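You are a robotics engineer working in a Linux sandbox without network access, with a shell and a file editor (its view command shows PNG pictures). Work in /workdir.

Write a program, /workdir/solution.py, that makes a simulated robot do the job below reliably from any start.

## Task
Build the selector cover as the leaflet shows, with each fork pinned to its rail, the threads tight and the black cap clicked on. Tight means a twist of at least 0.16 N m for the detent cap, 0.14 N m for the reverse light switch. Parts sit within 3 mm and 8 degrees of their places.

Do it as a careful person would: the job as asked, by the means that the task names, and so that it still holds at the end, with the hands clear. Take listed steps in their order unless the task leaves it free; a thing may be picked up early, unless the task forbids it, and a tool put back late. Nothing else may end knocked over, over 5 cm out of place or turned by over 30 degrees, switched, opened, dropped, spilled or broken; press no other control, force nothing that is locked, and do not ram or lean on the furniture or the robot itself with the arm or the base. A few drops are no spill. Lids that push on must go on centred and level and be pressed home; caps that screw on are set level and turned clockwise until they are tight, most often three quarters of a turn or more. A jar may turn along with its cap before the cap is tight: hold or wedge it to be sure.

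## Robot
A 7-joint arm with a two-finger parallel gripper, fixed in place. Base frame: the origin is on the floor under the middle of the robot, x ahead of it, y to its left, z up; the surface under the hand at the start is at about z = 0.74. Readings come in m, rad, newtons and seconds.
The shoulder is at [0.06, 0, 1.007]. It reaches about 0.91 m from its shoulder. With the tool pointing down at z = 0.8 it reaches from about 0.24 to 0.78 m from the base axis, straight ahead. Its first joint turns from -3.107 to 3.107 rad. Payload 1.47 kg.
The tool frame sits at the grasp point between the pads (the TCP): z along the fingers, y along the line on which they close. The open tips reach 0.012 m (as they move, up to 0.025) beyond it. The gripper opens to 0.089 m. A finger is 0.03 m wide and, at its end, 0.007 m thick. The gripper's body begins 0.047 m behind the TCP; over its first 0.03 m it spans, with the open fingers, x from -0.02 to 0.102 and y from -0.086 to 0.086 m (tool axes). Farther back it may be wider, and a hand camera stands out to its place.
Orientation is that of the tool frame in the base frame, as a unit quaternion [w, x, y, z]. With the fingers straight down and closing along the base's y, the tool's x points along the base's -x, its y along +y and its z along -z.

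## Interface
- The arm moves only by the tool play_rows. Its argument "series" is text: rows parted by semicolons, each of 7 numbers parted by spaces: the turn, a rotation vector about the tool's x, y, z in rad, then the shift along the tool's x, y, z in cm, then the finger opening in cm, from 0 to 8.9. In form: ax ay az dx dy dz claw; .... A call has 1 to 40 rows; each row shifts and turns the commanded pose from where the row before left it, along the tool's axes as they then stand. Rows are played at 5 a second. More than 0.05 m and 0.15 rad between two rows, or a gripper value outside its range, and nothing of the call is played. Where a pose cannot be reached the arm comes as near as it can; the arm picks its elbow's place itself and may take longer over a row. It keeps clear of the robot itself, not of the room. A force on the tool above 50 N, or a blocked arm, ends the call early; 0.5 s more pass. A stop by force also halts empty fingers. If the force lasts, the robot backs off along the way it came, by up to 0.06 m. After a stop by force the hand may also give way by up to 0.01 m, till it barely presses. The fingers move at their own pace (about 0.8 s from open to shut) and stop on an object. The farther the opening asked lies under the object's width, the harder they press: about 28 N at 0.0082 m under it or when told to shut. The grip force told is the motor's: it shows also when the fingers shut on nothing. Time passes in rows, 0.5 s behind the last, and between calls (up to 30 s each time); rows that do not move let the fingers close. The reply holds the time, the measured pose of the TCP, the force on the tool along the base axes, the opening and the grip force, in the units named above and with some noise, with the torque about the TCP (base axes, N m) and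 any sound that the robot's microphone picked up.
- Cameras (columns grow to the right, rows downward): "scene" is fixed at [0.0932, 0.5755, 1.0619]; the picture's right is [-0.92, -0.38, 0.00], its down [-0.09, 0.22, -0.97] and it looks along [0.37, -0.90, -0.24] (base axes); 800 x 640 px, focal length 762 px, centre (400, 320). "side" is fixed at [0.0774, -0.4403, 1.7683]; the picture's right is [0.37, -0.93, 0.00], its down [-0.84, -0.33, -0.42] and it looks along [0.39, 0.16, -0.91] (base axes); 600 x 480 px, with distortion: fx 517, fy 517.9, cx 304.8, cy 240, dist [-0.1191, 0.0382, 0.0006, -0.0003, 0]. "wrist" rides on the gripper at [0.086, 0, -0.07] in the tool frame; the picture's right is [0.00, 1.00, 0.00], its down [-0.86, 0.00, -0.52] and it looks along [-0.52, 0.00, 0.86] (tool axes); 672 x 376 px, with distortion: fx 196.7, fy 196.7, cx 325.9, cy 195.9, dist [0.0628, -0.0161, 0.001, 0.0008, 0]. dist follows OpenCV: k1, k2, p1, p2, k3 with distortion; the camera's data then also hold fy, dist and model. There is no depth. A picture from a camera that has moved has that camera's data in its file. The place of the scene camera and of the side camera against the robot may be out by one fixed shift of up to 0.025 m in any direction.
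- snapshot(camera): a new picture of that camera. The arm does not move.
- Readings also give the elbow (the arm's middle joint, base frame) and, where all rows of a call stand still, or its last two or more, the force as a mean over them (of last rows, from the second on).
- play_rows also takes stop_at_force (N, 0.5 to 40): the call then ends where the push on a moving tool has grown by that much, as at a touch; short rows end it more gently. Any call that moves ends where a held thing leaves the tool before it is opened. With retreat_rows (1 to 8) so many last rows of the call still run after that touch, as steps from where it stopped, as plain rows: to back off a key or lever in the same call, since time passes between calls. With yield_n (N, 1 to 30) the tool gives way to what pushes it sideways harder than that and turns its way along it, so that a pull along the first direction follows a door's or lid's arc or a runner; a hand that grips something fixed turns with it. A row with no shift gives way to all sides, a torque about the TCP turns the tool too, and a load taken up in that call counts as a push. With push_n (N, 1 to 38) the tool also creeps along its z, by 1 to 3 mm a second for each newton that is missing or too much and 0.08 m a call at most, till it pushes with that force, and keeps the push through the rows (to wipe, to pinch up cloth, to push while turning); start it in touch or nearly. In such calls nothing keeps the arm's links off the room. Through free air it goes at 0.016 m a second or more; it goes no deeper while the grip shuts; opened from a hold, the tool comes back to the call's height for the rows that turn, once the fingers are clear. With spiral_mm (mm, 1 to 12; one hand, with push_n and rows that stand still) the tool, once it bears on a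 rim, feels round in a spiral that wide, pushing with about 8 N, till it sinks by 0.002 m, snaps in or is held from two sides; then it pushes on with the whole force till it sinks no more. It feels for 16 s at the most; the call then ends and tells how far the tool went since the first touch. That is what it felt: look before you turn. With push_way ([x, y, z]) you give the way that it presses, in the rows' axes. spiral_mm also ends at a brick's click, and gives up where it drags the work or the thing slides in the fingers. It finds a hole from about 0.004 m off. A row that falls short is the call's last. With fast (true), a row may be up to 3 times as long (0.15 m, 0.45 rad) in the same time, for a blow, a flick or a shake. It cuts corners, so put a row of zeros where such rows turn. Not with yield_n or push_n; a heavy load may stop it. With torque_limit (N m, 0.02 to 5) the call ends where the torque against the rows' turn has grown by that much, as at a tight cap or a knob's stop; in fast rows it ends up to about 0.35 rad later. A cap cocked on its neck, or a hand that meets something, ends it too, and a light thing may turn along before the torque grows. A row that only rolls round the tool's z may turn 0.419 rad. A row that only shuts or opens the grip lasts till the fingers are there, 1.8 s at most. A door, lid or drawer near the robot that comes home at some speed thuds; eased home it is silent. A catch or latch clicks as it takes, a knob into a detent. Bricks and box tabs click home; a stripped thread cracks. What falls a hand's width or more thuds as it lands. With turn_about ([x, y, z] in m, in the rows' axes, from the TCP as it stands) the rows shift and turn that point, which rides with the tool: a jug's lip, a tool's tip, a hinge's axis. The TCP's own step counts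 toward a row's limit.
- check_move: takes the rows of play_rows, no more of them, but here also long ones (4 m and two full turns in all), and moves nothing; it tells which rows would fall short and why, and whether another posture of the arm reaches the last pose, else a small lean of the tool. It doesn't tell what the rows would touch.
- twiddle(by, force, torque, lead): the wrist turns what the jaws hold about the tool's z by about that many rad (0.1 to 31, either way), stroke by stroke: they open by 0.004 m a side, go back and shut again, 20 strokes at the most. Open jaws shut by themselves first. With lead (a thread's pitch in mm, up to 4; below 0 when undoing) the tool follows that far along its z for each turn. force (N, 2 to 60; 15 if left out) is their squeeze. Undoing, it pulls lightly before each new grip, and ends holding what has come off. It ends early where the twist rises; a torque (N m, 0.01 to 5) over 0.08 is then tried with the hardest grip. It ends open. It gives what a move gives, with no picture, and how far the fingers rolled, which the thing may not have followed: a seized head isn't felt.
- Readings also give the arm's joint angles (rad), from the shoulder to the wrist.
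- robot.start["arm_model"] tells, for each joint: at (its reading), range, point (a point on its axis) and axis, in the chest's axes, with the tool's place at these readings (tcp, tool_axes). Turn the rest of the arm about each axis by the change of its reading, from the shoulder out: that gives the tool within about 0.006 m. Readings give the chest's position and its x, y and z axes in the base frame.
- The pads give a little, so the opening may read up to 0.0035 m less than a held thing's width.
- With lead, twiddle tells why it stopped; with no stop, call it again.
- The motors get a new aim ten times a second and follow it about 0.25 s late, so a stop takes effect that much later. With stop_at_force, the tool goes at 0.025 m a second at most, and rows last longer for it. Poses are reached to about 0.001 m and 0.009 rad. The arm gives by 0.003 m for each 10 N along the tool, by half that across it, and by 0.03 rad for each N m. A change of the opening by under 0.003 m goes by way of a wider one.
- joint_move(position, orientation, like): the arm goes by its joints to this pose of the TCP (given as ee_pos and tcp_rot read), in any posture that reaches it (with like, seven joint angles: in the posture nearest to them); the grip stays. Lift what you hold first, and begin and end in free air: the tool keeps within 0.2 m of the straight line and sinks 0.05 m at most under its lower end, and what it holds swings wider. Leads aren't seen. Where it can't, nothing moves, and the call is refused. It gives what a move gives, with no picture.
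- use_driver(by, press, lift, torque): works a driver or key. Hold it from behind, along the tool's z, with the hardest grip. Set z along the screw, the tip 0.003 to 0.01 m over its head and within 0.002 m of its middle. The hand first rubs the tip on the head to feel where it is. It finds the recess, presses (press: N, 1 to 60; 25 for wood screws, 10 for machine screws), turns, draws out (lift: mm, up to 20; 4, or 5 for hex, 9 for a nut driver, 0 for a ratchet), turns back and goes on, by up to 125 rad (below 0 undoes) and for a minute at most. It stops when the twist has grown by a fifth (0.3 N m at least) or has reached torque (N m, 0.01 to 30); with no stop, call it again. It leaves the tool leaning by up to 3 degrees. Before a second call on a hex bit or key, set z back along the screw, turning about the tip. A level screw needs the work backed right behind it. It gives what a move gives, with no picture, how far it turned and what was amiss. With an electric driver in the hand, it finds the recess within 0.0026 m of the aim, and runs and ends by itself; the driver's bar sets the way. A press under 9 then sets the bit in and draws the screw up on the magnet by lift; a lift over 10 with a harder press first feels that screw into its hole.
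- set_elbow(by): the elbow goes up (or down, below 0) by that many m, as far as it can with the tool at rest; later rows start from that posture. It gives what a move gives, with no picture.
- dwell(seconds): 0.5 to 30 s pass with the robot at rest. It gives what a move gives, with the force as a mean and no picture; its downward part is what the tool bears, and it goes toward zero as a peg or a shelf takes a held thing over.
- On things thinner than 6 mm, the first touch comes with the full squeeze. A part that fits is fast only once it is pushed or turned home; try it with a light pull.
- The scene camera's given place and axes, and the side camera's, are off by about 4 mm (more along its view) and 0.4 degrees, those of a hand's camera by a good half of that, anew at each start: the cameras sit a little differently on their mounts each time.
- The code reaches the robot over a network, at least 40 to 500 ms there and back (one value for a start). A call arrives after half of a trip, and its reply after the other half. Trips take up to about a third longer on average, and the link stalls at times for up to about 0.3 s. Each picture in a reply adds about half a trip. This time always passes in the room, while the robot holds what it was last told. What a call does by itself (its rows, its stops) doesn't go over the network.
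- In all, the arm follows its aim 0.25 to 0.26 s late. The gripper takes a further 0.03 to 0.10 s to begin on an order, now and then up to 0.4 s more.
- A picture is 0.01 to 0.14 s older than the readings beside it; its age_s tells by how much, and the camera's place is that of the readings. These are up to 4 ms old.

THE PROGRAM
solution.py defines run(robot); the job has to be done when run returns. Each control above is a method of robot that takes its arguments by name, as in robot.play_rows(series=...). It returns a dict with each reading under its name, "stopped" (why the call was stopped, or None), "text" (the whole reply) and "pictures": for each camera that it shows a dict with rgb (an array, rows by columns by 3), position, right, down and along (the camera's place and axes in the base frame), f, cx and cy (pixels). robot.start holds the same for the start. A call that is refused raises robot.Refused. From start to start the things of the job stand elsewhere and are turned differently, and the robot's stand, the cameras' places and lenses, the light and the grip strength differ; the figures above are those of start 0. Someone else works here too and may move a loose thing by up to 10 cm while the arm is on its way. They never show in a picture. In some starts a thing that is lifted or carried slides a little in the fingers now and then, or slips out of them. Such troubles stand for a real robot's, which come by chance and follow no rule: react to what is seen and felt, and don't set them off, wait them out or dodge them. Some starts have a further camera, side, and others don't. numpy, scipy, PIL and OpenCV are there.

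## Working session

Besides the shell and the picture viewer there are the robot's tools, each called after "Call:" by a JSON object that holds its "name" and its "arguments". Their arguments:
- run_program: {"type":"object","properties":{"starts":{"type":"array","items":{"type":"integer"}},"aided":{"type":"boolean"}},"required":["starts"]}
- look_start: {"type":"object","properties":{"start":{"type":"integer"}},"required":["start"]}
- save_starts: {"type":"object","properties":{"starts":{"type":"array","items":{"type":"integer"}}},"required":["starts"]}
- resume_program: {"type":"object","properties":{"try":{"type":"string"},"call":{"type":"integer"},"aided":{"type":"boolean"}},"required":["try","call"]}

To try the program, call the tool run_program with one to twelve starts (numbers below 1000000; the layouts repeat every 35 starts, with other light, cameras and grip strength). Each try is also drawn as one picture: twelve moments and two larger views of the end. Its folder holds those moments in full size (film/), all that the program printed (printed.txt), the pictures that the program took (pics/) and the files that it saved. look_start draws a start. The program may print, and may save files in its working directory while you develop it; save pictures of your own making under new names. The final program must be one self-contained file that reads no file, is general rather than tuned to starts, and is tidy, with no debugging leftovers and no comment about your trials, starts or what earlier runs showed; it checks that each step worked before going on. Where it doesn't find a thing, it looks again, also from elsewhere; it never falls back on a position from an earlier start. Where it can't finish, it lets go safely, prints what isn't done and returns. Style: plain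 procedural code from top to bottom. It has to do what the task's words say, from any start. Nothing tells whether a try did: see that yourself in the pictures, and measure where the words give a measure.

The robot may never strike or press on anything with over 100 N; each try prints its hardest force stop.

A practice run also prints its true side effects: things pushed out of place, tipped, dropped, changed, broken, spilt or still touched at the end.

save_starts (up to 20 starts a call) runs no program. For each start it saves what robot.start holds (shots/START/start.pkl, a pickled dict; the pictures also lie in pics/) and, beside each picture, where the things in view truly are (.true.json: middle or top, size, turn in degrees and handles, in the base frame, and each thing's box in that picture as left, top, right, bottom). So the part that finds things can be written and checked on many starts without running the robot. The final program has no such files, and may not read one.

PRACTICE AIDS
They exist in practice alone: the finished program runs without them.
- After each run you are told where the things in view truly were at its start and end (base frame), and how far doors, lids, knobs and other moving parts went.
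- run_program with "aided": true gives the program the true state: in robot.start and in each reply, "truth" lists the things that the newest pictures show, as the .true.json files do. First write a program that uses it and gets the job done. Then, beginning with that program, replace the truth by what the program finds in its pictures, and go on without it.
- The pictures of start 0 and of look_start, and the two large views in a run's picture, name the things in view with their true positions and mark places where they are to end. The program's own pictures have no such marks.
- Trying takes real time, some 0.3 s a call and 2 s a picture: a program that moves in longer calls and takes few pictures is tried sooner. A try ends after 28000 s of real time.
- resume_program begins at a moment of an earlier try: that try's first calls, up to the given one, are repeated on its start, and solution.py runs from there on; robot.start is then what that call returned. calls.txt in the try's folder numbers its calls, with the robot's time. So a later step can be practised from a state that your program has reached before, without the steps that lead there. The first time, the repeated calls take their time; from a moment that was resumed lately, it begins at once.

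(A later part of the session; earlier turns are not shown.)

```bash
cd /workdir && cat src/e_finding.py
```

```text
# ---------------------------------------------------------------- finding things

WOOD, GREY, BLACK, GOLD, RED, BLUE, GREEN = range(7)
SHOWS_AS = {'grey': (0.4, 1, 0.6, 0, 0, 0.1, 0), 'steel': (0.6, 1, 0.6, 0.1, 0, 0.1, 0),
            'black': (0.1, 0.5, 1, 0, 0, 0.1, 0), 'gold': (0.3, 0.1, 0.2, 1, 0, 0, 0),
            'red': (0, 0, 0, 0, 1, 0, 0), 'navy': (0.1, 0.2, 0.3, 0, 0, 1, 0), 'green': (0, 0, 0.1, 0, 0, 0, 1)}
COUNTS = {'pin': 2, 'switch': 1, 'spring': 2, 'cap': 2, 'big fork': 1, 'interlock': 1,
          'rail': 2, 'small fork': 1, 'breather': 1, 'plunger': 2}
UNSURE = 101
CORNER, SIDE = np.array([-0.9, -1.0, 0]), 2000


def logs_of(view):
    return np.log(cv2.GaussianBlur(np.float32(view.rgb), (0, 0), 0.7) + 4)


def tones_of(view):
    """The tone of each pixel, with the wood of the bench as the measure of light and colour cast."""
    if not hasattr(view, 'tones'):
        logs = logs_of(view)
        warm, green, light = np.moveaxis(logs @ np.float32([[1, -0.5, 0.33], [0, 1, 0.33], [-1, -0.5, 0.33]]), -1, 0)
        wood, level = (abs(warm - 0.58) < 0.25) & (abs(green - 0.11) < 0.05) & (light > 4.4), 5.0
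        if wood.mean() > 0.05:
            warm, green, level = warm - np.median(warm[wood]) + 0.56, green - np.median(green[wood]) + 0.09, np.median(light[wood])
        tests = {GREEN: (green > 0.2) & (logs[..., 1] > logs[..., 0] + 0.2), RED: (green < -0.15) & (warm > 0.3),
                 BLUE: warm < -0.2, GOLD: green > 0.16, BLACK: light < level - 0.85, GREY: warm < 0.22}
        view.tones = np.uint8(np.select(list(tests.values()), list(tests), WOOD))
    return view.tones


def backdrop_of(cell, view):
    """What each pixel would show without the parts: 0 the bench, 1 a board's face, 2 something else, 3 something blue."""
    backdrop, back = np.zeros_like(view.free), inverse(eye_of(cell, view))
    ground = apply(back @ cell.bench, np.stack(np.meshgrid(np.arange(-0.8, 0.8, 0.02), np.arange(-0.5, 0.001, 0.02), 0), -1))
    draw(view, backdrop, ground.reshape(-1, 3), 2)
    for thing in cell.boards + cell.large:
        for k, piece in enumerate(thing.shape.solids):
            draw(view, backdrop, apply(back @ thing.pose, piece.corners), 2 + (piece.paint == 'blue' or thing.name == 'leaflet'))
            if k == 0 and 'board' in thing.name:
                draw(view, backdrop, apply(back @ thing.pose, piece.corners[piece.corners[:, 2] > 0]), 1)
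    grown = cv2.dilate(np.where(view.free, backdrop, 3), np.ones((5, 5)))
    return np.where(grown > 1, grown, backdrop)


def cues_of(cell, view):
    """For each pixel: its tone, how far it stands out from the backdrop, and the direction of the edge there."""
    if not hasattr(view, 'cues'):
        logs, tones, backdrop = logs_of(view), tones_of(view), backdrop_of(cell, view)
        odd = np.where((tones >= GOLD) & ((tones != BLUE) | (backdrop < 3)), 1, UNSURE / 255)
        for surface, tone in enumerate((WOOD, GREY)):
            plain = np.dstack([logs, np.ones_like(logs[..., 0])]) * ((backdrop == surface) & (tones == tone))[..., None]
            plain = cv2.GaussianBlur(cv2.resize(plain, None, fx=1 / 8, fy=1 / 8, interpolation=cv2.INTER_AREA), (0, 0), 3)
            ground = cv2.resize(plain[..., :3] / (plain[..., 3:] + 1e-9), tones.shape[::-1])
            apart = np.linalg.norm(logs - ground, axis=2) + 0.2 * (tones != tone)
            odd = np.where(backdrop == surface, np.clip((apart - 0.2) / 0.3, 0, 1), odd)
        dx, dy = (cv2.Sobel(logs, cv2.CV_32F, *order) for order in ((1, 0), (0, 1)))
        doubled = np.stack([(dx * dx - dy * dy).sum(2), (2 * dx * dy).sum(2)], -1)
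        doubled = cv2.GaussianBlur(doubled / (np.linalg.norm(doubled, axis=2, keepdims=True) + 0.4), (0, 0), 1.2)
        doubled[backdrop > 1] *= 0.5
        view.cues = np.uint8(np.dstack([tones, 255 * odd, 127 + 127 * doubled]).round())
    return view.cues


def grid(step):
    """Points over the whole bench plane, rows along y and columns along x."""
    ticks = np.arange(step / 2, SIDE, step) * MM
    return CORNER + np.stack(np.broadcast_arrays(ticks, ticks[:, None], TABLE), -1)


def heights_of(things):
    """A map in cells of 1 mm of how high the things stand over the bench (mm)."""
    heights = np.zeros((SIDE, SIDE), np.uint16)
    pieces = [(apply(thing.pose, piece.corners) - CORNER - TABLE * Z) / MM for thing in things for piece in thing.shape.solids]
    for corners in sorted(pieces, key=lambda corners: corners[:, 2].max()):
        outline = cv2.convexHull(np.int32(8 * corners[:, :2] - 4))
        cv2.fillConvexPoly(heights, outline, max(1, round(corners[:, 2].max())), shift=3)
    return heights


def height_at(heights, points):
    """The map's height under the points, in the base frame."""
    return TABLE + MM * sample(heights, (points[..., :2] - CORNER[:2]) / MM - 0.5, False)


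def widened(heights, by):
    return cv2.dilate(heights, cv2.getStructuringElement(cv2.MORPH_ELLIPSE, (2 * by + 1, 2 * by + 1)))


def tone_plan(cell, views, height=0.005):
    """A plan of the bench in cells of 5 mm: for each tone, the share of the views that show it there."""
    points = grid(5).reshape(-1, 3) + height * Z
    votes = np.zeros((7, len(points)), np.float32)
    for view in views:
        far = np.linalg.norm(points - view.stated[:3, 3], axis=1)
        index = np.flatnonzero(far < 2 * (view.stated[2, 3] - TABLE))
        index = index[in_sight(cell, view, points[index], [])]
        tones = sample(tones_of(view), pixels_of(cell, view, points[index]), False)
        votes[tones, index] += far[index] ** -4
    return (votes / (votes.sum(0) + 1e-6)).reshape(7, SIDE // 5, SIDE // 5)


def likely_spots(plan, shape, depth, count):
    """Poses at which a large thing's tones, with wood around them, match the plan best.

    Only what lies before y = `depth` in the thing's own frame is compared.
    """
    outline = shape.corners[ConvexHull(shape.corners[:, :2]).vertices]
    ring = np.vstack([np.linspace(a, b, int(np.linalg.norm(b - a) / 0.005) + 1) + 0.012 * unit(np.cross(b - a, Z))
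                      for a, b in zip(outline, np.roll(outline, -1, 0))])
    tops = {tone: shape.skin[(shape.skin[:, 1, 2] > 0.3) & (shape.paints == paint), 0] for tone, paint in ((GREY, 'grey'), (BLUE, 'blue'))}
    probes = {tone: points[points[:, 1] < depth] for tone, points in {WOOD: ring, **tops}.items() if len(points)}
    bins, places, peaks = np.arange(-47.5, 48) * 0.005, grid(5), []
    for yaw in np.arange(0, 360, 5) * DEG:
        match = 0
        for tone, points in probes.items():
            x, y, _ = turn(yaw * Z) @ points.T
            match += cv2.filter2D(plan[tone], -1, np.histogram2d(y, x, bins)[0] / len(points))
        peak = (match == cv2.dilate(match, np.ones((15, 15)))) & (match > 0.7 * match.max())
        peaks += [(value / len(probes), pose(place, turn(yaw * Z))) for value, place in zip(match[peak], places[peak])]
    return distinct(peaks, count, 0.04, 0.3)


def distinct(rated, count, shift, angle):
    """The best of pairs of merit and pose, no two of them alike."""
    merits, poses, kept = np.array([merit for merit, _ in rated], float), np.array([T for _, T in rated]), []
    while len(kept) < count and np.isfinite(merits).any():
        merit, T = rated[merits.argmax()]
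        kept.append((merit, T))
        near = np.linalg.norm(poses[:, :3, 3] - T[:3, 3], axis=1) < shift
        merits[near & (np.sum(poses[:, :3, :3] * T[:3, :3], (1, 2)) > 1 + 2 * np.cos(angle))] = -np.inf
    return kept


def thing_at(cell, name, T):
    return Record(name=name, shape=cell.shapes[name], pose=T, placed=False, merit=0, misses=0, twist=0)


def middle_of(thing):
    return apply(thing.pose, thing.shape.middle)


def nearest_views(cell, views, point, count, things=()):
    near = sorted(views, key=lambda view: np.linalg.norm(view.stated[:3, 3] - point))
    return list(islice((view for view in near if in_sight(cell, view, point[None], things)[0]), count))


def find_fixture(cell, views, plan, name, count):
    """Finds the cover, a board or the leaflet; returns None where nothing fits."""
    found = []
    for match, T in likely_spots(plan, cell.shapes[name], 0.025 if name == 'leaflet' else 1, count):
        thing = thing_at(cell, name, T)
        support = fit(cell, nearest_views(cell, views, T[:3, 3], 4), thing, spread(10, 0, 3, 0), reaches=(8, 6, 4, 3, 2, 1.5))
        thing.merit = support * match
        if thing.merit > 0.25:
            found.append(thing)
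    return max(found, key=lambda thing: thing.merit, default=None)


def best_views(cell, views, points, things, count=4):
    """For each view, the points of which it is one of the nearest clear views."""
    far = np.array([np.linalg.norm(points - view.stated[:3, 3], axis=1) for view in views], np.float32)
    for view, row, near in zip(views, far, far <= np.minimum(np.sort(far, 0)[:2 * count][-1], 0.5)):
        near[near] = in_sight(cell, view, points[near], things)
        row[~near] = np.inf
    return np.isfinite(far) & (far <= np.sort(far, 0)[:count][-1])


def odd_patches(cell, views, places, things):
    """Small groups of the places over which something stands out that is none of the things, the largest first.

    Each has its nearest views, and for each paint the spots in space at which it shows.
    """
    table, masks, found = np.array(list(SHOWS_AS.values())).T, [view.free.copy() for view in views], []
    for view, mask in zip(views, masks):
        for thing in [thing for thing in things if thing.name in COUNTS]:
            for piece in thing.shape.solids:
                draw(view, mask, apply(inverse(eye_of(cell, view)) @ thing.pose, piece.corners), 0)
    for height in (0.006, 0.016, 0.028):
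        points = places + height * Z
        chosen = best_views(cell, views, points, things)
        votes, paints = np.zeros(len(places)), np.zeros((len(places), len(SHOWS_AS)))
        for view, mask, index in zip(views, masks, chosen):
            pixels = pixels_of(cell, view, points[index])
            (tone, seen), free = sample(cues_of(cell, view), pixels, False).T[:2], sample(cv2.erode(mask, np.ones((7, 7))), pixels, False)
            votes[index] += np.select([seen > UNSURE, seen < UNSURE], [free, -1.5])
            paints[index] += table[tone]
        found.append((places[votes > 1], points[votes > 1], (paints / np.maximum(chosen.sum(0), 1)[:, None])[votes > 1]))
    (places, points, paints), patches = map(np.concatenate, zip(*found)), []
    _, numbers, sizes = np.unique(places[:, :2] // 0.024, axis=0, return_inverse=True, return_counts=True)
    for inside in (numbers == number for number in np.argsort(-sizes) if sizes[number] > 3):
        near = nearest_views(cell, views, points[inside].mean(0), 3, things)
        spots = {paint: points[inside & (shows > (0.55 if paint == 'black' else 0.45))] for paint, shows in zip(SHOWS_AS, paints.T)}
        if len(near) > 1:
            patches.append(Record(places=np.unique(places[inside], axis=0), views=near, spots=spots))
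    return patches


def rests_of(name):
    """The usual ways in which a part rests, as turns about its x and its y."""
    rests = [(-1, 0), (-1, 90), (-5, 0), (5, 0)] if name == 'rail' else [(0, 0)] if 'fork' in name else [(0, 0), (90, 0)]
    return [turn(pitch * DEG * X) @ turn(roll * DEG * Y) for pitch, roll in rests]


def lookalikes(thing):
    """Other poses in which the part would fill nearly the same space."""
    if thing.name == 'rail':
        hinge, head = unit(np.cross(thing.pose[:3, 1], Z)), apply(thing.pose, -0.012 * Y)
        return [turned(thing.pose, pitch * DEG * hinge, head) @ pose(0 * Y, turn(roll * Y)) for pitch in (0, 4, 8) for roll in (0, np.pi / 2)][1:]
    turns = {'cap': [X * np.pi], 'plunger': [X * np.pi],
             'breather': [X * np.pi, X * np.pi / 2, -X * np.pi / 2, Y * np.pi / 2, -Y * np.pi / 2]}.get(thing.name, [])
    about = 0.016 * Z if thing.name == 'plunger' else thing.shape.middle
    return [thing.pose @ turned(pose(), vector, about) for vector in turns]


def cues_near(cell, view, pixels, moves):
    """The cues at each of the pixels, moved on by each of the moves."""
    height, width = view.free.shape
    starts = np.int32(pixels[:, 0].clip(0, width - 1) + 0.5) + width * np.int32(pixels[:, 1].clip(0, height - 1) + 0.5)
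    return cues_of(cell, view).view(np.uint32).take(starts[:, None] + moves, mode='clip')[..., None].view(np.uint8)


def moves_of(cell, view, point, shifts):
    """By how many pixels, counted row by row, each of the shifts moves a point."""
    return np.int32((pixels_of(cell, view, point + shifts) - pixels_of(cell, view, point)).round() @ [1, view.free.shape[1]])


def paint_match(cell, views, shape, poses, shifts):
    """How well the views show a shape's paints, for each pose moved by each small shift."""
    spots, middle = np.random.default_rng(0).permutation(len(shape.skin))[:30], apply(poses.mean(0), shape.middle)
    core = (shape.skin[spots, 0] - 0.0015 * shape.skin[spots, 1]) @ poses[:, :3, :3].transpose(0, 2, 1) + poses[:, None, :3, 3]
    tables, sums = np.uint16(10 * np.array([SHOWS_AS[paint] for paint in shape.paints[spots]])), 0
    for view in views:
        moves = moves_of(cell, view, middle, shifts)
        for pixels, table in zip(pixels_of(cell, view, core).transpose(1, 0, 2), tables):
            cues = cues_near(cell, view, pixels, moves)
            sums += table.take(cues[..., 0]) * (cues[..., 1] + np.float32(85))
    return sums / (3400 * len(spots) * len(views))


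def edge_match(cell, views, shape, poses, shifts):
    """How well the views show a shape's edges, for each pose moved by each small shift."""
    index = np.random.default_rng(0).permutation(len(shape.edges))[:450 if shape.smooth.mean() > 0.3 else 180]
    place, stretch, *faces = shape.edges[index].transpose(1, 0, 2)
    middle, edges, outline = apply(poses.mean(0), shape.middle), 0, 5
    for view in views:
        seen = inverse(eye_of(cell, view)) @ poses
        starts, ends = (points @ seen[:, :3, :3].transpose(0, 2, 1) + seen[:, None, :3, 3] for points in (place, place + stretch))
        one, other = (inverse(seen)[:, :3, 3] @ normal.T > np.sum(place * normal, 1) for normal in faces)
        k, e = np.nonzero(np.where(shape.smooth[index], one != other, one | other))
        here, ahead = project(view, starts[k, e]), project(view, ends[k, e])
        (u, v), length = unit(ahead - here).T, sample(view.free, here, False) * np.minimum(np.linalg.norm(ahead - here, axis=1), 3)
        cues = cues_near(cell, view, here, moves_of(cell, view, middle, shifts))
        for channel, weight in ((2, v * v - u * u), (3, -2 * u * v)):
            sums = sparse.csr_array((np.float32(weight * length / 127), (k, np.arange(len(k)))), (len(poses), len(k)))
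            edges += sums @ (cues[..., channel] - np.float32(127))
        outline += np.bincount(k, length, len(poses))[:, None]
    return edges / outline


def match(cell, views, shape, poses, shifts, floor=0.0):
    """Each pose at its best shift, with its merit; `floor` gives the paints a say where the edges are still off."""
    merits = np.sqrt(paint_match(cell, views, shape, poses, shifts)) * (floor + edge_match(cell, views, shape, poses, shifts))
    return merits.max(1), shifted(poses, shifts[merits.argmax(1)])


def mark_of(cell, name):
    """The paint by which a part is best told, and a spot that has it."""
    shape = cell.shapes[name]
    paint, spot = {'rail': ('black', (0, -12, 0)), 'pin': ('red', (0, 0, 29)), 'switch': ('green', (0, 0, 27))}.get(
        name, (shape.paints[0], (0, 0, 12) if 'fork' in name else shape.middle / MM))
    return paint, np.array(spot) * MM


def jiggled(cell, views, shape, poses, step, count, floor=0.0):
    """For each pose the best of small shifts and turns, with its merit."""
    shifts, turns = np.random.default_rng(len(poses)).normal(0, step, (2, count, 3)) * (np.arange(count) > 0)[:, None]
    swings = pose(shape.middle, turn(1.5 * turns / shape.radius)) @ pose(-shape.middle)
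    merits, tried = match(cell, views, shape, (np.array(poses)[:, None] @ swings).reshape(-1, 4, 4), shifts, floor)
    best = merits.reshape(-1, count).argmax(1) + count * np.arange(len(poses))
    return list(zip(merits[best], tried[best]))


def usual_poses(cell, name, patches):
    """Tries a part's rests, turned every way, on each patch that shows its paint; returns poses with their merit."""
    shape, rated, (paint, spot) = cell.shapes[name], [], mark_of(cell, name)
    for rest in rests_of(name):
        corners = (shape.corners - spot) @ rest.T
        upright = name in round_pieces() and rest[2, 2] == 1
        count = (12 if name == 'switch' else 1) if upright else int(np.clip(2 * np.pi * abs(corners[:, :2]).max() / 0.005, 16, 110))
        axes = turn(np.outer(np.arange(count) * 2 * np.pi / count, Z)) @ rest
        for patch in [patch for patch in patches if len(patch.spots[paint])]:
            middle = patch.places.mean(0)
            merits, poses = match(cell, patch.views, shape, pose(middle - axes @ spot - corners[:, 2].min() * Z, axes), patch.places - middle)
            rated += [(merits[k], poses[k]) for k in np.argsort(-merits)[:4]]
    return rated


def any_poses(cell, name, patches):
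    """Tries a part turned anyhow on the patches that show most of its paint; returns poses with their merit."""
    shape, rated, (paint, spot) = cell.shapes[name], [], mark_of(cell, name)
    axes = Rotation.random(300 if name in round_pieces() else 4000 if name == 'rail' else 1500, 0).as_matrix()
    axes = axes_from(axes[..., 2], X) if name in round_pieces() else axes
    lowest = (axes[:, 2] @ (shape.corners - spot).T).min(1)
    axes, lowest = axes[lowest > -0.06], lowest[lowest > -0.06]
    for patch in sorted(patches, key=lambda patch: -len(patch.spots[paint]))[:4]:
        spots = patch.spots[paint][::1 + len(patch.spots[paint]) // 100]
        if len(spots) > 2:
            middle = spots.mean(0)
            poses = pose(middle - axes @ spot, axes)
            merits = paint_match(cell, patch.views, shape, poses, spots - middle) * (spots[:, 2] + lowest[:, None] > TABLE - 0.006)
            best = list(zip(merits.max(1), shifted(poses, (spots - middle)[merits.argmax(1)])))
            for step, count, floor in ((0.004, 40, 0.5), (0.003, 20, 0.25), (0.002, 10, 0.1), (0.0015, 5, 0)):
                best = jiggled(cell, patch.views, shape, [T for _, T in distinct(best, count, 0.008, 0.4)], step, 16, floor)
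            rated += best
    return rated


def weigh(cell, views, thing, others, play):
    """Fits a part to its nearest views and rates it; `merit` is 0.45 or more where it is right."""
    near = nearest_views(cell, views, middle_of(thing), 4, others)
    thing.merit = thing.evidence = 0
    support = fit(cell, near, thing, play, others, reaches=(4, 3, 2, 1.5)) if len(near) > 1 else 0
    if support:
        thing.merit = support * np.sqrt(paint_match(cell, near, thing.shape, thing.pose[None], np.zeros((1, 3))).item())
        thing.evidence = (support - 0.3) * thing.outline / len(near)
    return thing.merit


def best_twin(cell, views, thing, others, play):
    """Weighs a part, and returns it or the lookalike of it that the views bear out better."""
    if weigh(cell, views, thing, others, play) < 0.3:
        return thing
    twins = [Record(**vars(thing) | {'pose': T}) for T in lookalikes(thing)]
    twins = [twin for twin in twins if weigh(cell, views, twin, others, play) > 0.8 * thing.merit]
    return unsunk(cell, views, stood_up(cell, views, max([thing] + twins, key=lambda twin: twin.evidence), others), others)


def depth_in_boards(cell, points, pieces):
    """How deep the deepest of the points lies in some pieces of the boards; the first piece is the plate."""
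    return max(depth_in(board.shape, apply(inverse(board.pose), points))[:, pieces].max() for board in cell.boards)


def stood_up(cell, views, thing, others):
    """The part standing squarely on the bench or a board, if it is in a holder or the views bear that out nearly as well."""
    axis = thing.pose[:3, 2] * np.sign(thing.pose[2, 2])
    T = turned(thing.pose, unit(np.cross(axis, Z)) * np.arccos(min(axis[2], 1)), middle_of(thing))
    low = apply(T, thing.shape.corners)[:, 2].min() - TABLE
    sink = min(low, low - 0.01, key=abs)
    if thing.name == 'rail' or axis[2] < np.cos(25 * DEG) or abs(sink) > 0.003:
        return thing
    square = Record(**vars(thing) | {'pose': shifted(T, -sink * Z)})
    if thing.name == 'spring' and depth_in_boards(cell, middle_of(square)[None], slice(1, None)) > -0.007:
        return square
    return square if weigh(cell, views, square, others, spread(1.5, 0, 3, 0)) > 0.87 * thing.merit else thing


def unsunk(cell, views, thing, others):
    """The part, fitted again on top of the bench or a board if it seems to have sunk into it."""
    corners = apply(thing.pose, thing.shape.corners)
    sunk = max(TABLE - corners[:, 2].min(), depth_in_boards(cell, corners, 0))
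    if sunk > 0.0012:
        thing.pose = shifted(thing.pose, sunk * Z)
        weigh(cell, views, thing, others, spread(2, 1, 5, 0))
    return thing


def overlap(one, other):
    """Whether a good share of the smaller of two things lies within the other, or hard by it."""
    small, large = sorted((one, other), key=lambda thing: thing.shape.radius)
    points = apply(inverse(large.pose) @ small.pose, small.shape.skin[::5, 0])
    return np.mean(depth_in(large.shape, points).max(1) > -0.001) > 0.3


def fits_of(cell, views, name, rated, others):
    """Fits a part to the best of the rated poses that other things leave free."""
    shape, better = cell.shapes[name], []
    for _, T in distinct(rated, 24, 0.01, 0.5):
        near = nearest_views(cell, views, apply(T, shape.middle), 3, others)
        if near and not any(overlap(thing_at(cell, name, T), other) for other in others):
            better += jiggled(cell, near, shape, [T], 0.0018, 40)
    return [best_twin(cell, views, thing_at(cell, name, T), others, spread(3, 12)) for _, T in distinct(better, 5, 0.008, 0.5)]


def find_parts(cell, views, places, wanted, others, fits=()):
    """Finds as many of the wanted parts (a list of names) on the places as it can; also returns the patches left over."""
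    wanted, found, fits = list(wanted), [], list(fits)
    places = np.column_stack([places[:, :2], np.maximum(places[:, 2], height_at(heights_of([cell.cover]), places))])
    for search, least in ((usual_poses, 0.5), (any_poses, 0.5), (None, 0.38)):
        if search:
            known = widened(heights_of([thing for thing in others + found if thing is not cell.cover]), 4)
            patches = odd_patches(cell, views, places[height_at(known, places) <= places[:, 2]], others + found)
        for name in [name for name in COUNTS if name in wanted]:
            if search:
                fits += fits_of(cell, views, name, search(cell, name, patches), others + found)
            for thing in sorted(fits, key=lambda thing: -thing.merit):
                if thing.name == name and name in wanted and thing.merit > least and not any(overlap(thing, other) for other in found):
                    wanted.remove(name)
                    found.append(thing)
            taken = widened(heights_of(found), 6)
            patches = [patch for patch in patches if np.mean(height_at(taken, patch.places) > TABLE) < 0.8]
        places = np.vstack([places[:0]] + [patch.places for patch in patches])
    return found, patches


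def find_bench(cell, views):
    """The bench's frame: on its front edge between the boards, with y toward the back."""
    (left, right), depths, edges = [board.pose[:3, 3] for board in cell.boards], np.arange(-0.3, -0.12, 0.002), []
    for yaw in bearing(right - left) + np.arange(-8, 8.1, 0.5) * DEG:
        frame, steps = pose((left + right) / 2, turn(yaw * Z)), 0
        points = apply(frame, np.stack(np.meshgrid(np.arange(-0.4, 0.4, 0.01), depths, 0), -1)[:, :, 0])
        for view in views:
            pixels = pixels_of(cell, view, points)
            free = sample(view.free, pixels, False)
            steps += np.sum(np.diff(np.log(sample(view.rgb, pixels)[..., 0] + 4.0), axis=0) * free[1:] * free[:-1], 1)
        edges.append((steps.max(), frame @ pose((depths[steps.argmax()] + 0.001) * Y)))
    return max(edges, key=lambda edge: edge[0])[1]


def map_bench(cell, views):
    """Where parts may lie (points on the bench and the boards), and a height map of the bulky things and walls around them."""
    covered = height_at(widened(heights_of(cell.boards + cell.large), 3), grid(5)) > TABLE
    along, depth, _ = np.moveaxis(apply(inverse(cell.bench), grid(5)), -1, 0)
    bulky = (np.minimum(tone_plan(cell, views), tone_plan(cell, views, 0.05))[WOOD] < 0.5) & ~covered & (depth > 0.08)
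    bulky = cv2.morphologyEx(np.uint8(bulky), cv2.MORPH_OPEN, cv2.getStructuringElement(cv2.MORPH_ELLIPSE, (21, 21)))
    clutter = cv2.resize(np.uint16(np.where((abs(along) > 0.69) | (depth > 0.67), 500, 70 * bulky)), (SIDE, SIDE), interpolation=cv2.INTER_NEAREST)
    places = grid(3).reshape(-1, 3)
    along, depth, _ = apply(inverse(cell.bench), places).T
    places = places[(abs(along) < 0.57) & (depth > -0.012) & (depth < 0.52) & (height_at(widened(clutter, 12), places) == TABLE)]
    over, near = (height_at(widened(heights_of(cell.boards), by), places) > TABLE for by in (0, 12))
    return np.vstack([places[~over], places[near] + 0.01 * Z]), clutter
```

```bash
cd /workdir && cat src/a_maths.py src/d_fitting.py && sed -n 1,117p src/c_shapes.py
```

```text
"""Builds the selector cover.

The hand camera surveys the bench and shape models are fitted to the edges in its pictures.
Each part is then picked, measured in the hand, fitted by touch and checked.
Shapes are given in millimetres; everything else is in metres, radians and newtons.
"""
from functools import cache
from itertools import islice
from types import SimpleNamespace as Record

import cv2
import numpy as np
from scipy import sparse
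from scipy.spatial import ConvexHull
from scipy.spatial.transform import Rotation

MM = 0.001
DEG = np.pi / 180
X, Y, Z = np.eye(3)
TABLE = 0.74


class Setback(Exception):
    """A step did not go as planned."""


# ---------------------------------------------------------------- poses

def unit(v):
    v = np.asarray(v, float)
    return v / (np.linalg.norm(v, axis=-1, keepdims=True) + 1e-12)


def wrap(angle):
    return (angle + np.pi) % (2 * np.pi) - np.pi


def turn(vector):
    return Rotation.from_rotvec(vector).as_matrix()


def turn_of(matrix):
    return Rotation.from_matrix(matrix).as_rotvec()


def pose(place=(0, 0, 0), axes=np.eye(3)):
    place, axes = np.asarray(place, float), np.asarray(axes, float)
    T = np.zeros(np.broadcast_shapes(place.shape[:-1], axes.shape[:-2]) + (4, 4))
    T[..., :3, :3], T[..., :3, 3], T[..., 3, 3] = axes, place, 1
    return T


def axes_from(z, x):
    z = unit(z)
    x = unit(x - z * np.sum(z * x, -1, keepdims=True))
    return np.stack(np.broadcast_arrays(x, np.cross(z, x), z), -1)


def inverse(T):
    return np.linalg.inv(T)


def apply(T, points):
    return np.asarray(points) @ T[:3, :3].T + T[:3, 3]


def shifted(T, by):
    return pose(by) @ T


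def turned(T, vector, about):
    R = turn(vector)
    return pose(about - R @ about, R) @ T


def heading(angle):
    return np.stack([np.cos(angle), np.sin(angle), np.zeros_like(angle)], -1)


def bearing(v):
    return np.arctan2(v[..., 1], v[..., 0])


def gap_between(A, B):
    return np.linalg.norm(A[:3, 3] - B[:3, 3]), np.linalg.norm(turn_of(A[:3, :3].T @ B[:3, :3]))


# ---------------------------------------------------------------- fitting shapes to pictures

CAMERA = pose([0.0856, 0, -0.0704], axes_from([-0.5171, 0, 0.8559], Y))


def view_of(picture, opening, mount=np.eye(4)):
    """A hand camera picture with its lens, its stated pose and the pixels that the hand leaves free."""
    right, along = np.array(picture['right']), np.array(picture['along'])
    view = Record(rgb=np.ascontiguousarray(picture['rgb']), dist=picture.get('dist', np.zeros(5)),
                  stated=pose(picture['position'], axes_from(along, right)), opening=opening,
                  focal=np.array([picture['f'], picture.get('fy', picture['f'])]),
                  centre=np.array([picture['cx'], picture['cy']]))
    view.tool = view.stated @ inverse(CAMERA)
    view.free = np.ones(view.rgb.shape[:2], np.uint8)
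    for piece in hand_pieces(opening)[:-1]:
        draw(view, view.free, apply(inverse(CAMERA @ mount), piece.corners), 0)
    return view


def draw(view, canvas, corners, value):
    """Fills the outline of a convex piece whose corners are given in the camera's frame."""
    if len(corners) < 20:
        corners = np.linspace(corners[:, None], corners[None], 9).reshape(-1, 3)
    ahead = corners[corners[:, 2] > 0.015]
    if len(ahead):
        cv2.fillConvexPoly(canvas, cv2.convexHull(project(view, ahead).round().astype(np.int32)), value)


def project(view, points):
    """Pixels of points that are given in the camera's frame."""
    k1, k2, p1, p2 = view.dist[:4]
    depth = np.maximum(points[..., 2], 0.005)
    x, y = points[..., 0] / depth, points[..., 1] / depth
    r2 = np.minimum(x * x + y * y, 4.0)
    gain = 1 + r2 * (k1 + k2 * r2) + 2 * (p1 * y + p2 * x) * (r2 < 4)
    return np.stack([x * gain + p2 * r2, y * gain + p1 * r2], -1) * view.focal + view.centre


def eye_of(cell, view):
    return view.stated @ cell.mount


def pixels_of(cell, view, points):
    return project(view, apply(inverse(eye_of(cell, view)), points))


def sample(image, pixels, smooth=True):
    """Values of an image at any array of pixels; zero outside of it."""
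    flat = np.float32(pixels).reshape(-1, 2)
    grid = np.resize(flat, (len(flat) // 512 + 1, 512, 2))
    values = cv2.remap(image, grid, None, cv2.INTER_LINEAR if smooth else cv2.INTER_NEAREST)
    return values.reshape((-1,) + image.shape[2:])[:len(flat)].reshape(pixels.shape[:-1] + image.shape[2:])


def in_sight(cell, view, points, things):
    """Which points are in the picture, with neither the hand nor one of the things in front."""
    clear = sample(view.free, pixels_of(cell, view, points), False) > 0
    eye = eye_of(cell, view)[:3, 3]
    ways, lengths = unit(points - eye), np.linalg.norm(points - eye, axis=1)
    for thing in things:
        offset = middle_of(thing) - eye
        along = np.minimum(ways @ offset, lengths)
        near = clear & (offset @ offset - 2 * along * (ways @ offset) + along ** 2 < thing.shape.radius ** 2)
        if near.any():
            back = inverse(thing.pose)
            clear[near] = ~hidden_by(thing.shape, apply(back, points[near]), apply(back, eye))
    return clear


def facing_edges(shape, eye):
    """Edge samples that are turned toward an eye given in the shape's frame."""
    front = np.einsum('ik,ijk->ij', eye - shape.edges[:, 0], shape.edges[:, 2:]) > 0
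    return np.flatnonzero(np.where(shape.smooth, front[:, 0] != front[:, 1], front.any(1)))


def seen_edges(cell, view, thing, others):
    index = facing_edges(thing.shape, apply(inverse(thing.pose), eye_of(cell, view)[:3, 3]))
    return index[in_sight(cell, view, apply(thing.pose, thing.shape.edges[index, 0]), [thing, *others])]


def match_edges(cell, view, thing, index, reach):
    """Searches across each edge sample for the nearest step in colour, up to `reach` pixels."""
    eye = eye_of(cell, view)
    points = apply(thing.pose, thing.shape.edges[index, 0])
    stretch = thing.shape.edges[index, 1] @ thing.pose[:3, :3].T
    across = unit(np.cross(points - eye[:3, 3], stretch))
    here, aside, ahead = pixels_of(cell, view, np.stack([points, points + across * 1e-4, points + stretch]))
    normal = unit((ahead - here)[:, ::-1] * [1, -1])
    scale = np.sum((aside - here) * normal, 1) / 1e-4
    steps = np.arange(-reach - 1, reach + 1.1, 0.5)
    line = here[:, None] + steps[:, None] * normal[:, None]
    beside = 0.7 * unit(ahead - here)[:, None]
    colours = sum(np.float32(sample(view.rgb, line + k * beside)) for k in (-1, 0, 1)) / 3
    slope = np.linalg.norm(colours[:, 2:] - colours[:, :-2], axis=2) / np.sqrt(colours[:, 1:-1].mean(2) + 20)
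    before, peak, after = slope[:, :-2], slope[:, 1:-1], slope[:, 2:]
    merit = ((peak >= before) & (peak > after)) * np.sqrt(peak) * np.exp(-(steps[2:-2] / reach) ** 2)
    best = (np.arange(len(index)), merit.argmax(1))
    fine = 0.25 * (after[best] - before[best]) / np.maximum(2 * peak[best] - before[best] - after[best], 1e-6)
    strength = np.where(merit[best] > 0, peak[best] ** 2 / (peak[best] ** 2 + 1), 0)
    return Record(points=points, across=across * scale[:, None], eye=eye, strength=strength,
                  off=steps[2:-2][best[1]] + np.clip(fine, -0.25, 0.25),
                  length=np.minimum(np.linalg.norm(ahead - here, axis=1), 3))


def nudged(T, step, about):
    return shifted(turned(T, step[3:], about), step[:3])


def fit(cell, views, thing, play, others=(), reaches=(5, 3, 2, 1.5), mount_play=None):
    """Moves a thing until its edges lie on those in the views; returns the share that does, as a sharp camera would show it.

    `play` is the 6 x 6 covariance of its pose (shift, then turn about its middle, in base axes).
    With `mount_play` the camera's seat on the hand is corrected along with it.
    """
    size = 6 if mount_play is None else 12
    prior = np.zeros((size, size))
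    prior[:6, :6] = np.linalg.inv(play)
    if mount_play is not None:
        prior[6:, 6:] = np.linalg.inv(mount_play)
    moved, support = np.zeros(size), 0.0
    for stage, reach in enumerate(reaches):
        if stage % 2 == 0:
            seen = [(view, seen_edges(cell, view, thing, others)) for view in views]
        found = [match_edges(cell, view, thing, index, reach) for view, index in seen if len(index)]
        if not found:
            return 0.0
        middle = apply(thing.pose, thing.shape.middle)
        J = np.vstack([np.hstack([m.across, np.cross(m.points - middle, m.across), -m.across @ m.eye[:3, :3],
                                  np.cross(m.across, m.points - m.eye[:3, 3]) @ m.eye[:3, :3]])[:, :size] for m in found])
        off, strength, length = (np.concatenate([getattr(m, k) for m in found]) for k in ('off', 'strength', 'length'))
        step = np.zeros(size)
        for width in np.array([0.7, 0.45, 0.3, 0.3]) * reach:
            weight = 0.2 * strength * length / (1 + ((off - J @ step) / width) ** 2) ** 2
            information = prior + J.T @ (J * weight[:, None])
            step = np.linalg.solve(information, J.T @ (weight * off) - prior @ moved)
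        moved += step
        thing.pose = nudged(thing.pose, step[:6], middle)
        if mount_play is not None:
            cell.mount = cell.mount @ pose(step[6:9], turn(step[9:]))
        support = np.sum(length * strength * np.exp(-(off - J @ step) ** 2)) / length.sum() / cell.clarity
        thing.doubt, thing.outline = np.linalg.inv(information)[:6, :6], length.sum()
    return support


def spread(shift, tilt=0.0, yaw=None, lift=None):
    """Covariance of a pose from its likely errors in millimetres and degrees."""
    errors = [shift * MM, shift * MM, (shift if lift is None else lift) * MM,
              tilt * DEG, tilt * DEG, (tilt if yaw is None else yaw) * DEG]
    return np.diag(np.square(errors) + 1e-12)


# ---------------------------------------------------------------- the hand

def tip_reach(opening):
    """How far the finger tips stand out beyond the TCP."""
    return (np.sqrt(55 ** 2 - (opening / MM / 2 - 8.9) ** 2) - 29.85) * MM


def hand_pieces(opening):
    """The pads and ribs of the fingers, their links, the gripper's body and the camera."""
    inner, tip = opening / MM / 2, tip_reach(opening) / MM
    pad = [(x, y, z) for x, z in ((-12, 0), (12, 0), (-15, -3), (15, -3), (-15, -45), (15, -45)) for y in (0, 7)]
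    rib = [(x, y, z) for x in (-9, 9) for y in (0, 13) for z in (-10, -45)]
    link = [(x, y, z) for x in (-16, 16) for y, z in ((0, -42), (16, -40), (36, -60), (36, -72), (0, -72))]
    fingers = [solid((np.array(part) + [0, inner, tip]) * [1, side, 1], 'hand') for part in (pad, rib, link) for side in (-1, 1)]
    body = [(x * side, y, z) for x, z in ((27, -47), (40, -77), (40, -160)) for side in (-1, 1) for y in (-55, 55)]
    return fingers + [solid(body, 'hand'), box((68, 102), (-22, 22), (-95, -52), 'hand')]


# ---------------------------------------------------------------- the parts

def cover_pieces():
    """Origin under the middle of the base; the rails run along y and go in from -y."""
    half = [(52, -67.7), (103.8, -58.7), (109.7, -51.5), (109.7, 6), (106, 14), (55.8, 67.8)]
    pieces = [box((-115, 115), (-75, 75), (0, 11.3), 'blue'),
              prism([(s * x, y) for x, y in half for s in (-1, 1)], 11.3, 18.3, 'grey'),
              rod(12.7, (18.3, 29.8), 'grey', (-90, -38)), bore(7.3, (17, 29.8), (-90, -38)),
              rod(10, (18.3, 25.7), 'grey', (90, -38)), rod(4.7, (25.7, 35), 'grey', (90, -38))]
    for s in (-1, 1):
        x = 34 * s
        pieces += [box((x - 15.3, x + 15.3), (-33.3, 11.3), (18.3, 27.3), 'blue'),
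                   box((27.8 * s, 47.7 * s), (-61.8, -44.2), (18.3, 53.7), 'grey'),
                   box((20.3 * s, 27.8 * s), (-58.5, -47.5), (18.3, 34.5), 'grey'),
                   box((x - 15, x + 15), (36, 64.2), (18.3, 53.8), 'grey'),
                   rod(10, (53.8, 62), 'grey', (x, 50)), bore(7, (50, 62), (x, 50)),
                   bore(6.2, (-61.8, -44.2), (x, 40), 1), bore(6.2, (36, 64.2), (x, 40), 1),
                   hexagon(5.2, (18.3, 21.6), 'grey', (91.7 * s, 2.1), 30)]
        for t in (-1, 1):
            pieces += [box((x + 12.85 * t, x + 15.3 * t), (-33.3, 11.3), (27.3, 31), 'blue'),
                       box((x - 12.85, x + 12.85), (-11 + 19.85 * t, -11 + 22.3 * t), (27.3, 31), 'blue'),
                       box((20.3 * s, 27.8 * s), (-53 + 5.5 * t, -53 + 8.8 * t), (18.3, 53.7), 'grey')]
    return pieces


def fork_pieces(radius, paint):
    """Origin under the middle of the hub; the prongs stand at its +y end."""
    centre, radii = 26 + radius, (radius - 5.8, radius - 0.2)
    arc = np.linspace(np.pi, 2 * np.pi, 13)
    bow = [solid([(r * np.cos(a), y, centre + r * np.sin(a)) for r in radii for a in ends for y in (12.2, 17.8)], paint)
           for ends in zip(arc, arc[1:])]
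    tips = [box(s * np.array(radii), (12.2, 17.8), (centre, centre + 8.8), paint) for s in (-1, 1)]
    return [box((-12, 12), (-19, 19), (0, 24), paint), box((-7.5, 7.5), (12.2, 17.8), (24, 28), paint),
            bore(6.1, (-19, 19), (0, 12), 1), bore(2.4, (0, 24), (0, -10)), *bow, *tips]


def rail_pieces():
    """Origin on the axis where the head ends; the shaft runs along +y, the pin hole along z."""
    return [rod(6, (0, 108.5), 'steel', along=1), rod(5, (108.5, 115.5), 'steel', along=1),
            lathe([(6, 115.5), (6, 127), (3.2, 130)], 'steel', along=1), bore(2.5, (-5.7, 5.7), (0, 41)),
            box((-9.8, 9.8), (-7.8, 0), (-8.7, 8.7), 'black'), box((-6, 6), (-17, -7.8), (-8.7, 8.7), 'black'),
            box((-9.8, 9.8), (-24.8, -17), (-8.7, 8.7), 'black')]


def round_pieces():
    """The turned parts by name; each stands on its origin, with its axis along z."""
    return {
        'pin': [lathe([(0.8, 0), (2.3, 4.4), (2.3, 23.5)], 'steel'), rod(6.3, (23.5, 35), 'red')],
        'plunger': [lathe([(1.1, 0), (5.9, 4.9), (5.9, 28)], 'steel'), rod(2.9, (28, 38), 'steel')],
        'spring': [rod(5.2, (0.5, 15.5), 'navy')],
        'cap': [rod(14.3, (0, 18.5), 'gold'), rod(13.9, (18.5, 38), 'gold'), bore(11.3, (0, 18))],
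        'breather': [lathe([(9.7, 0), (9.7, 12.9), (8.5, 14.1)], 'black'), bore(5.7, (0, 10))],
        'interlock': [lathe([(5, 9.8), (7, 11), (7, 43), (5, 44.2)], 'gold'),
                      lathe([(3, 0), (5, 2), (5, 9.8)], 'gold'), lathe([(5, 44.2), (5, 52), (3, 54)], 'gold')],
        'switch': [rod(5.5, (0, 10.3), 'steel'), hexagon(13.8, (10.3, 22), 'steel'), rod(9.8, (22, 32.7), 'green'),
                   box((-4.5, -3.5), (-3, 3), (32.7, 40), 'gold'), box((3.5, 4.5), (-3, 3), (32.7, 40), 'gold')]}


def block(middle, half, heights):
    return box(*[(m - h, m + h) for m, h in zip(middle, half)], heights, 'grey')


def socket(middle, outer, inner, top):
    wall = (outer - inner) / 2
    return [block(middle + s * (inner + wall) * way, half, (10, top))
            for s in (-1, 1) for way, half in ((X[:2], (wall, outer)), (Y[:2], (inner, wall)))]


def cradle(middle, way, top):
    return [block(middle + s * 8.2 * way[:2], 2.7 - 0.7 * way[:2], (10, top)) for s in (-1, 1)]


def board_pieces(s):
    """A parts board with its holders; `s` is 1 for the left board and -1 for the right one."""
    pieces = [block((0, 0), (119.5, 114.2), (0, 10)), rod(8.8, (10, 17.3), 'grey', (-20 * s, 70)),
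              rod(2.3, (10, 16), 'grey', (-35 * s, -15)),
              *socket((25 * s, -15), 11.3, 6.5, 22), *socket((85 * s, -15), 7.9, 2.9, 26),
              *cradle((-90 * s, 45), X, 18), *cradle((-90 * s, -30), X, 18)]
    if s > 0:
        return pieces + cradle((9, -80), Y, 21) + cradle((51, -80), Y, 21)
    return pieces + socket((-70, -80), 11.3, 6.5, 21)


def leaflet_pieces():
    """Origin under the middle of the card's lower edge; it leans back toward +y."""
    steps = np.linspace((0, 4), (147, 264), 23)
    card = [solid([(x, y + t, z) for x in (-210, 210) for y, z in ends for t in (0, 2)], 'grey') for ends in zip(steps, steps[1:])]
    return card + [box((-209, 209), (2, 162), (0, 3), 'grey')]


def all_shapes():
    shapes = {name: shape_of(pieces, 1.5) for name, pieces in round_pieces().items()}
    shapes.update({'big fork': shape_of(fork_pieces(28, 'gold')), 'small fork': shape_of(fork_pieces(22, 'grey')),
                   'rail': shape_of(rail_pieces()), 'cover': shape_of(cover_pieces(), 3),
                   'left board': shape_of(board_pieces(1), 4), 'right board': shape_of(board_pieces(-1), 4),
                   'leaflet': shape_of(leaflet_pieces(), 8)})
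    return shapes
```

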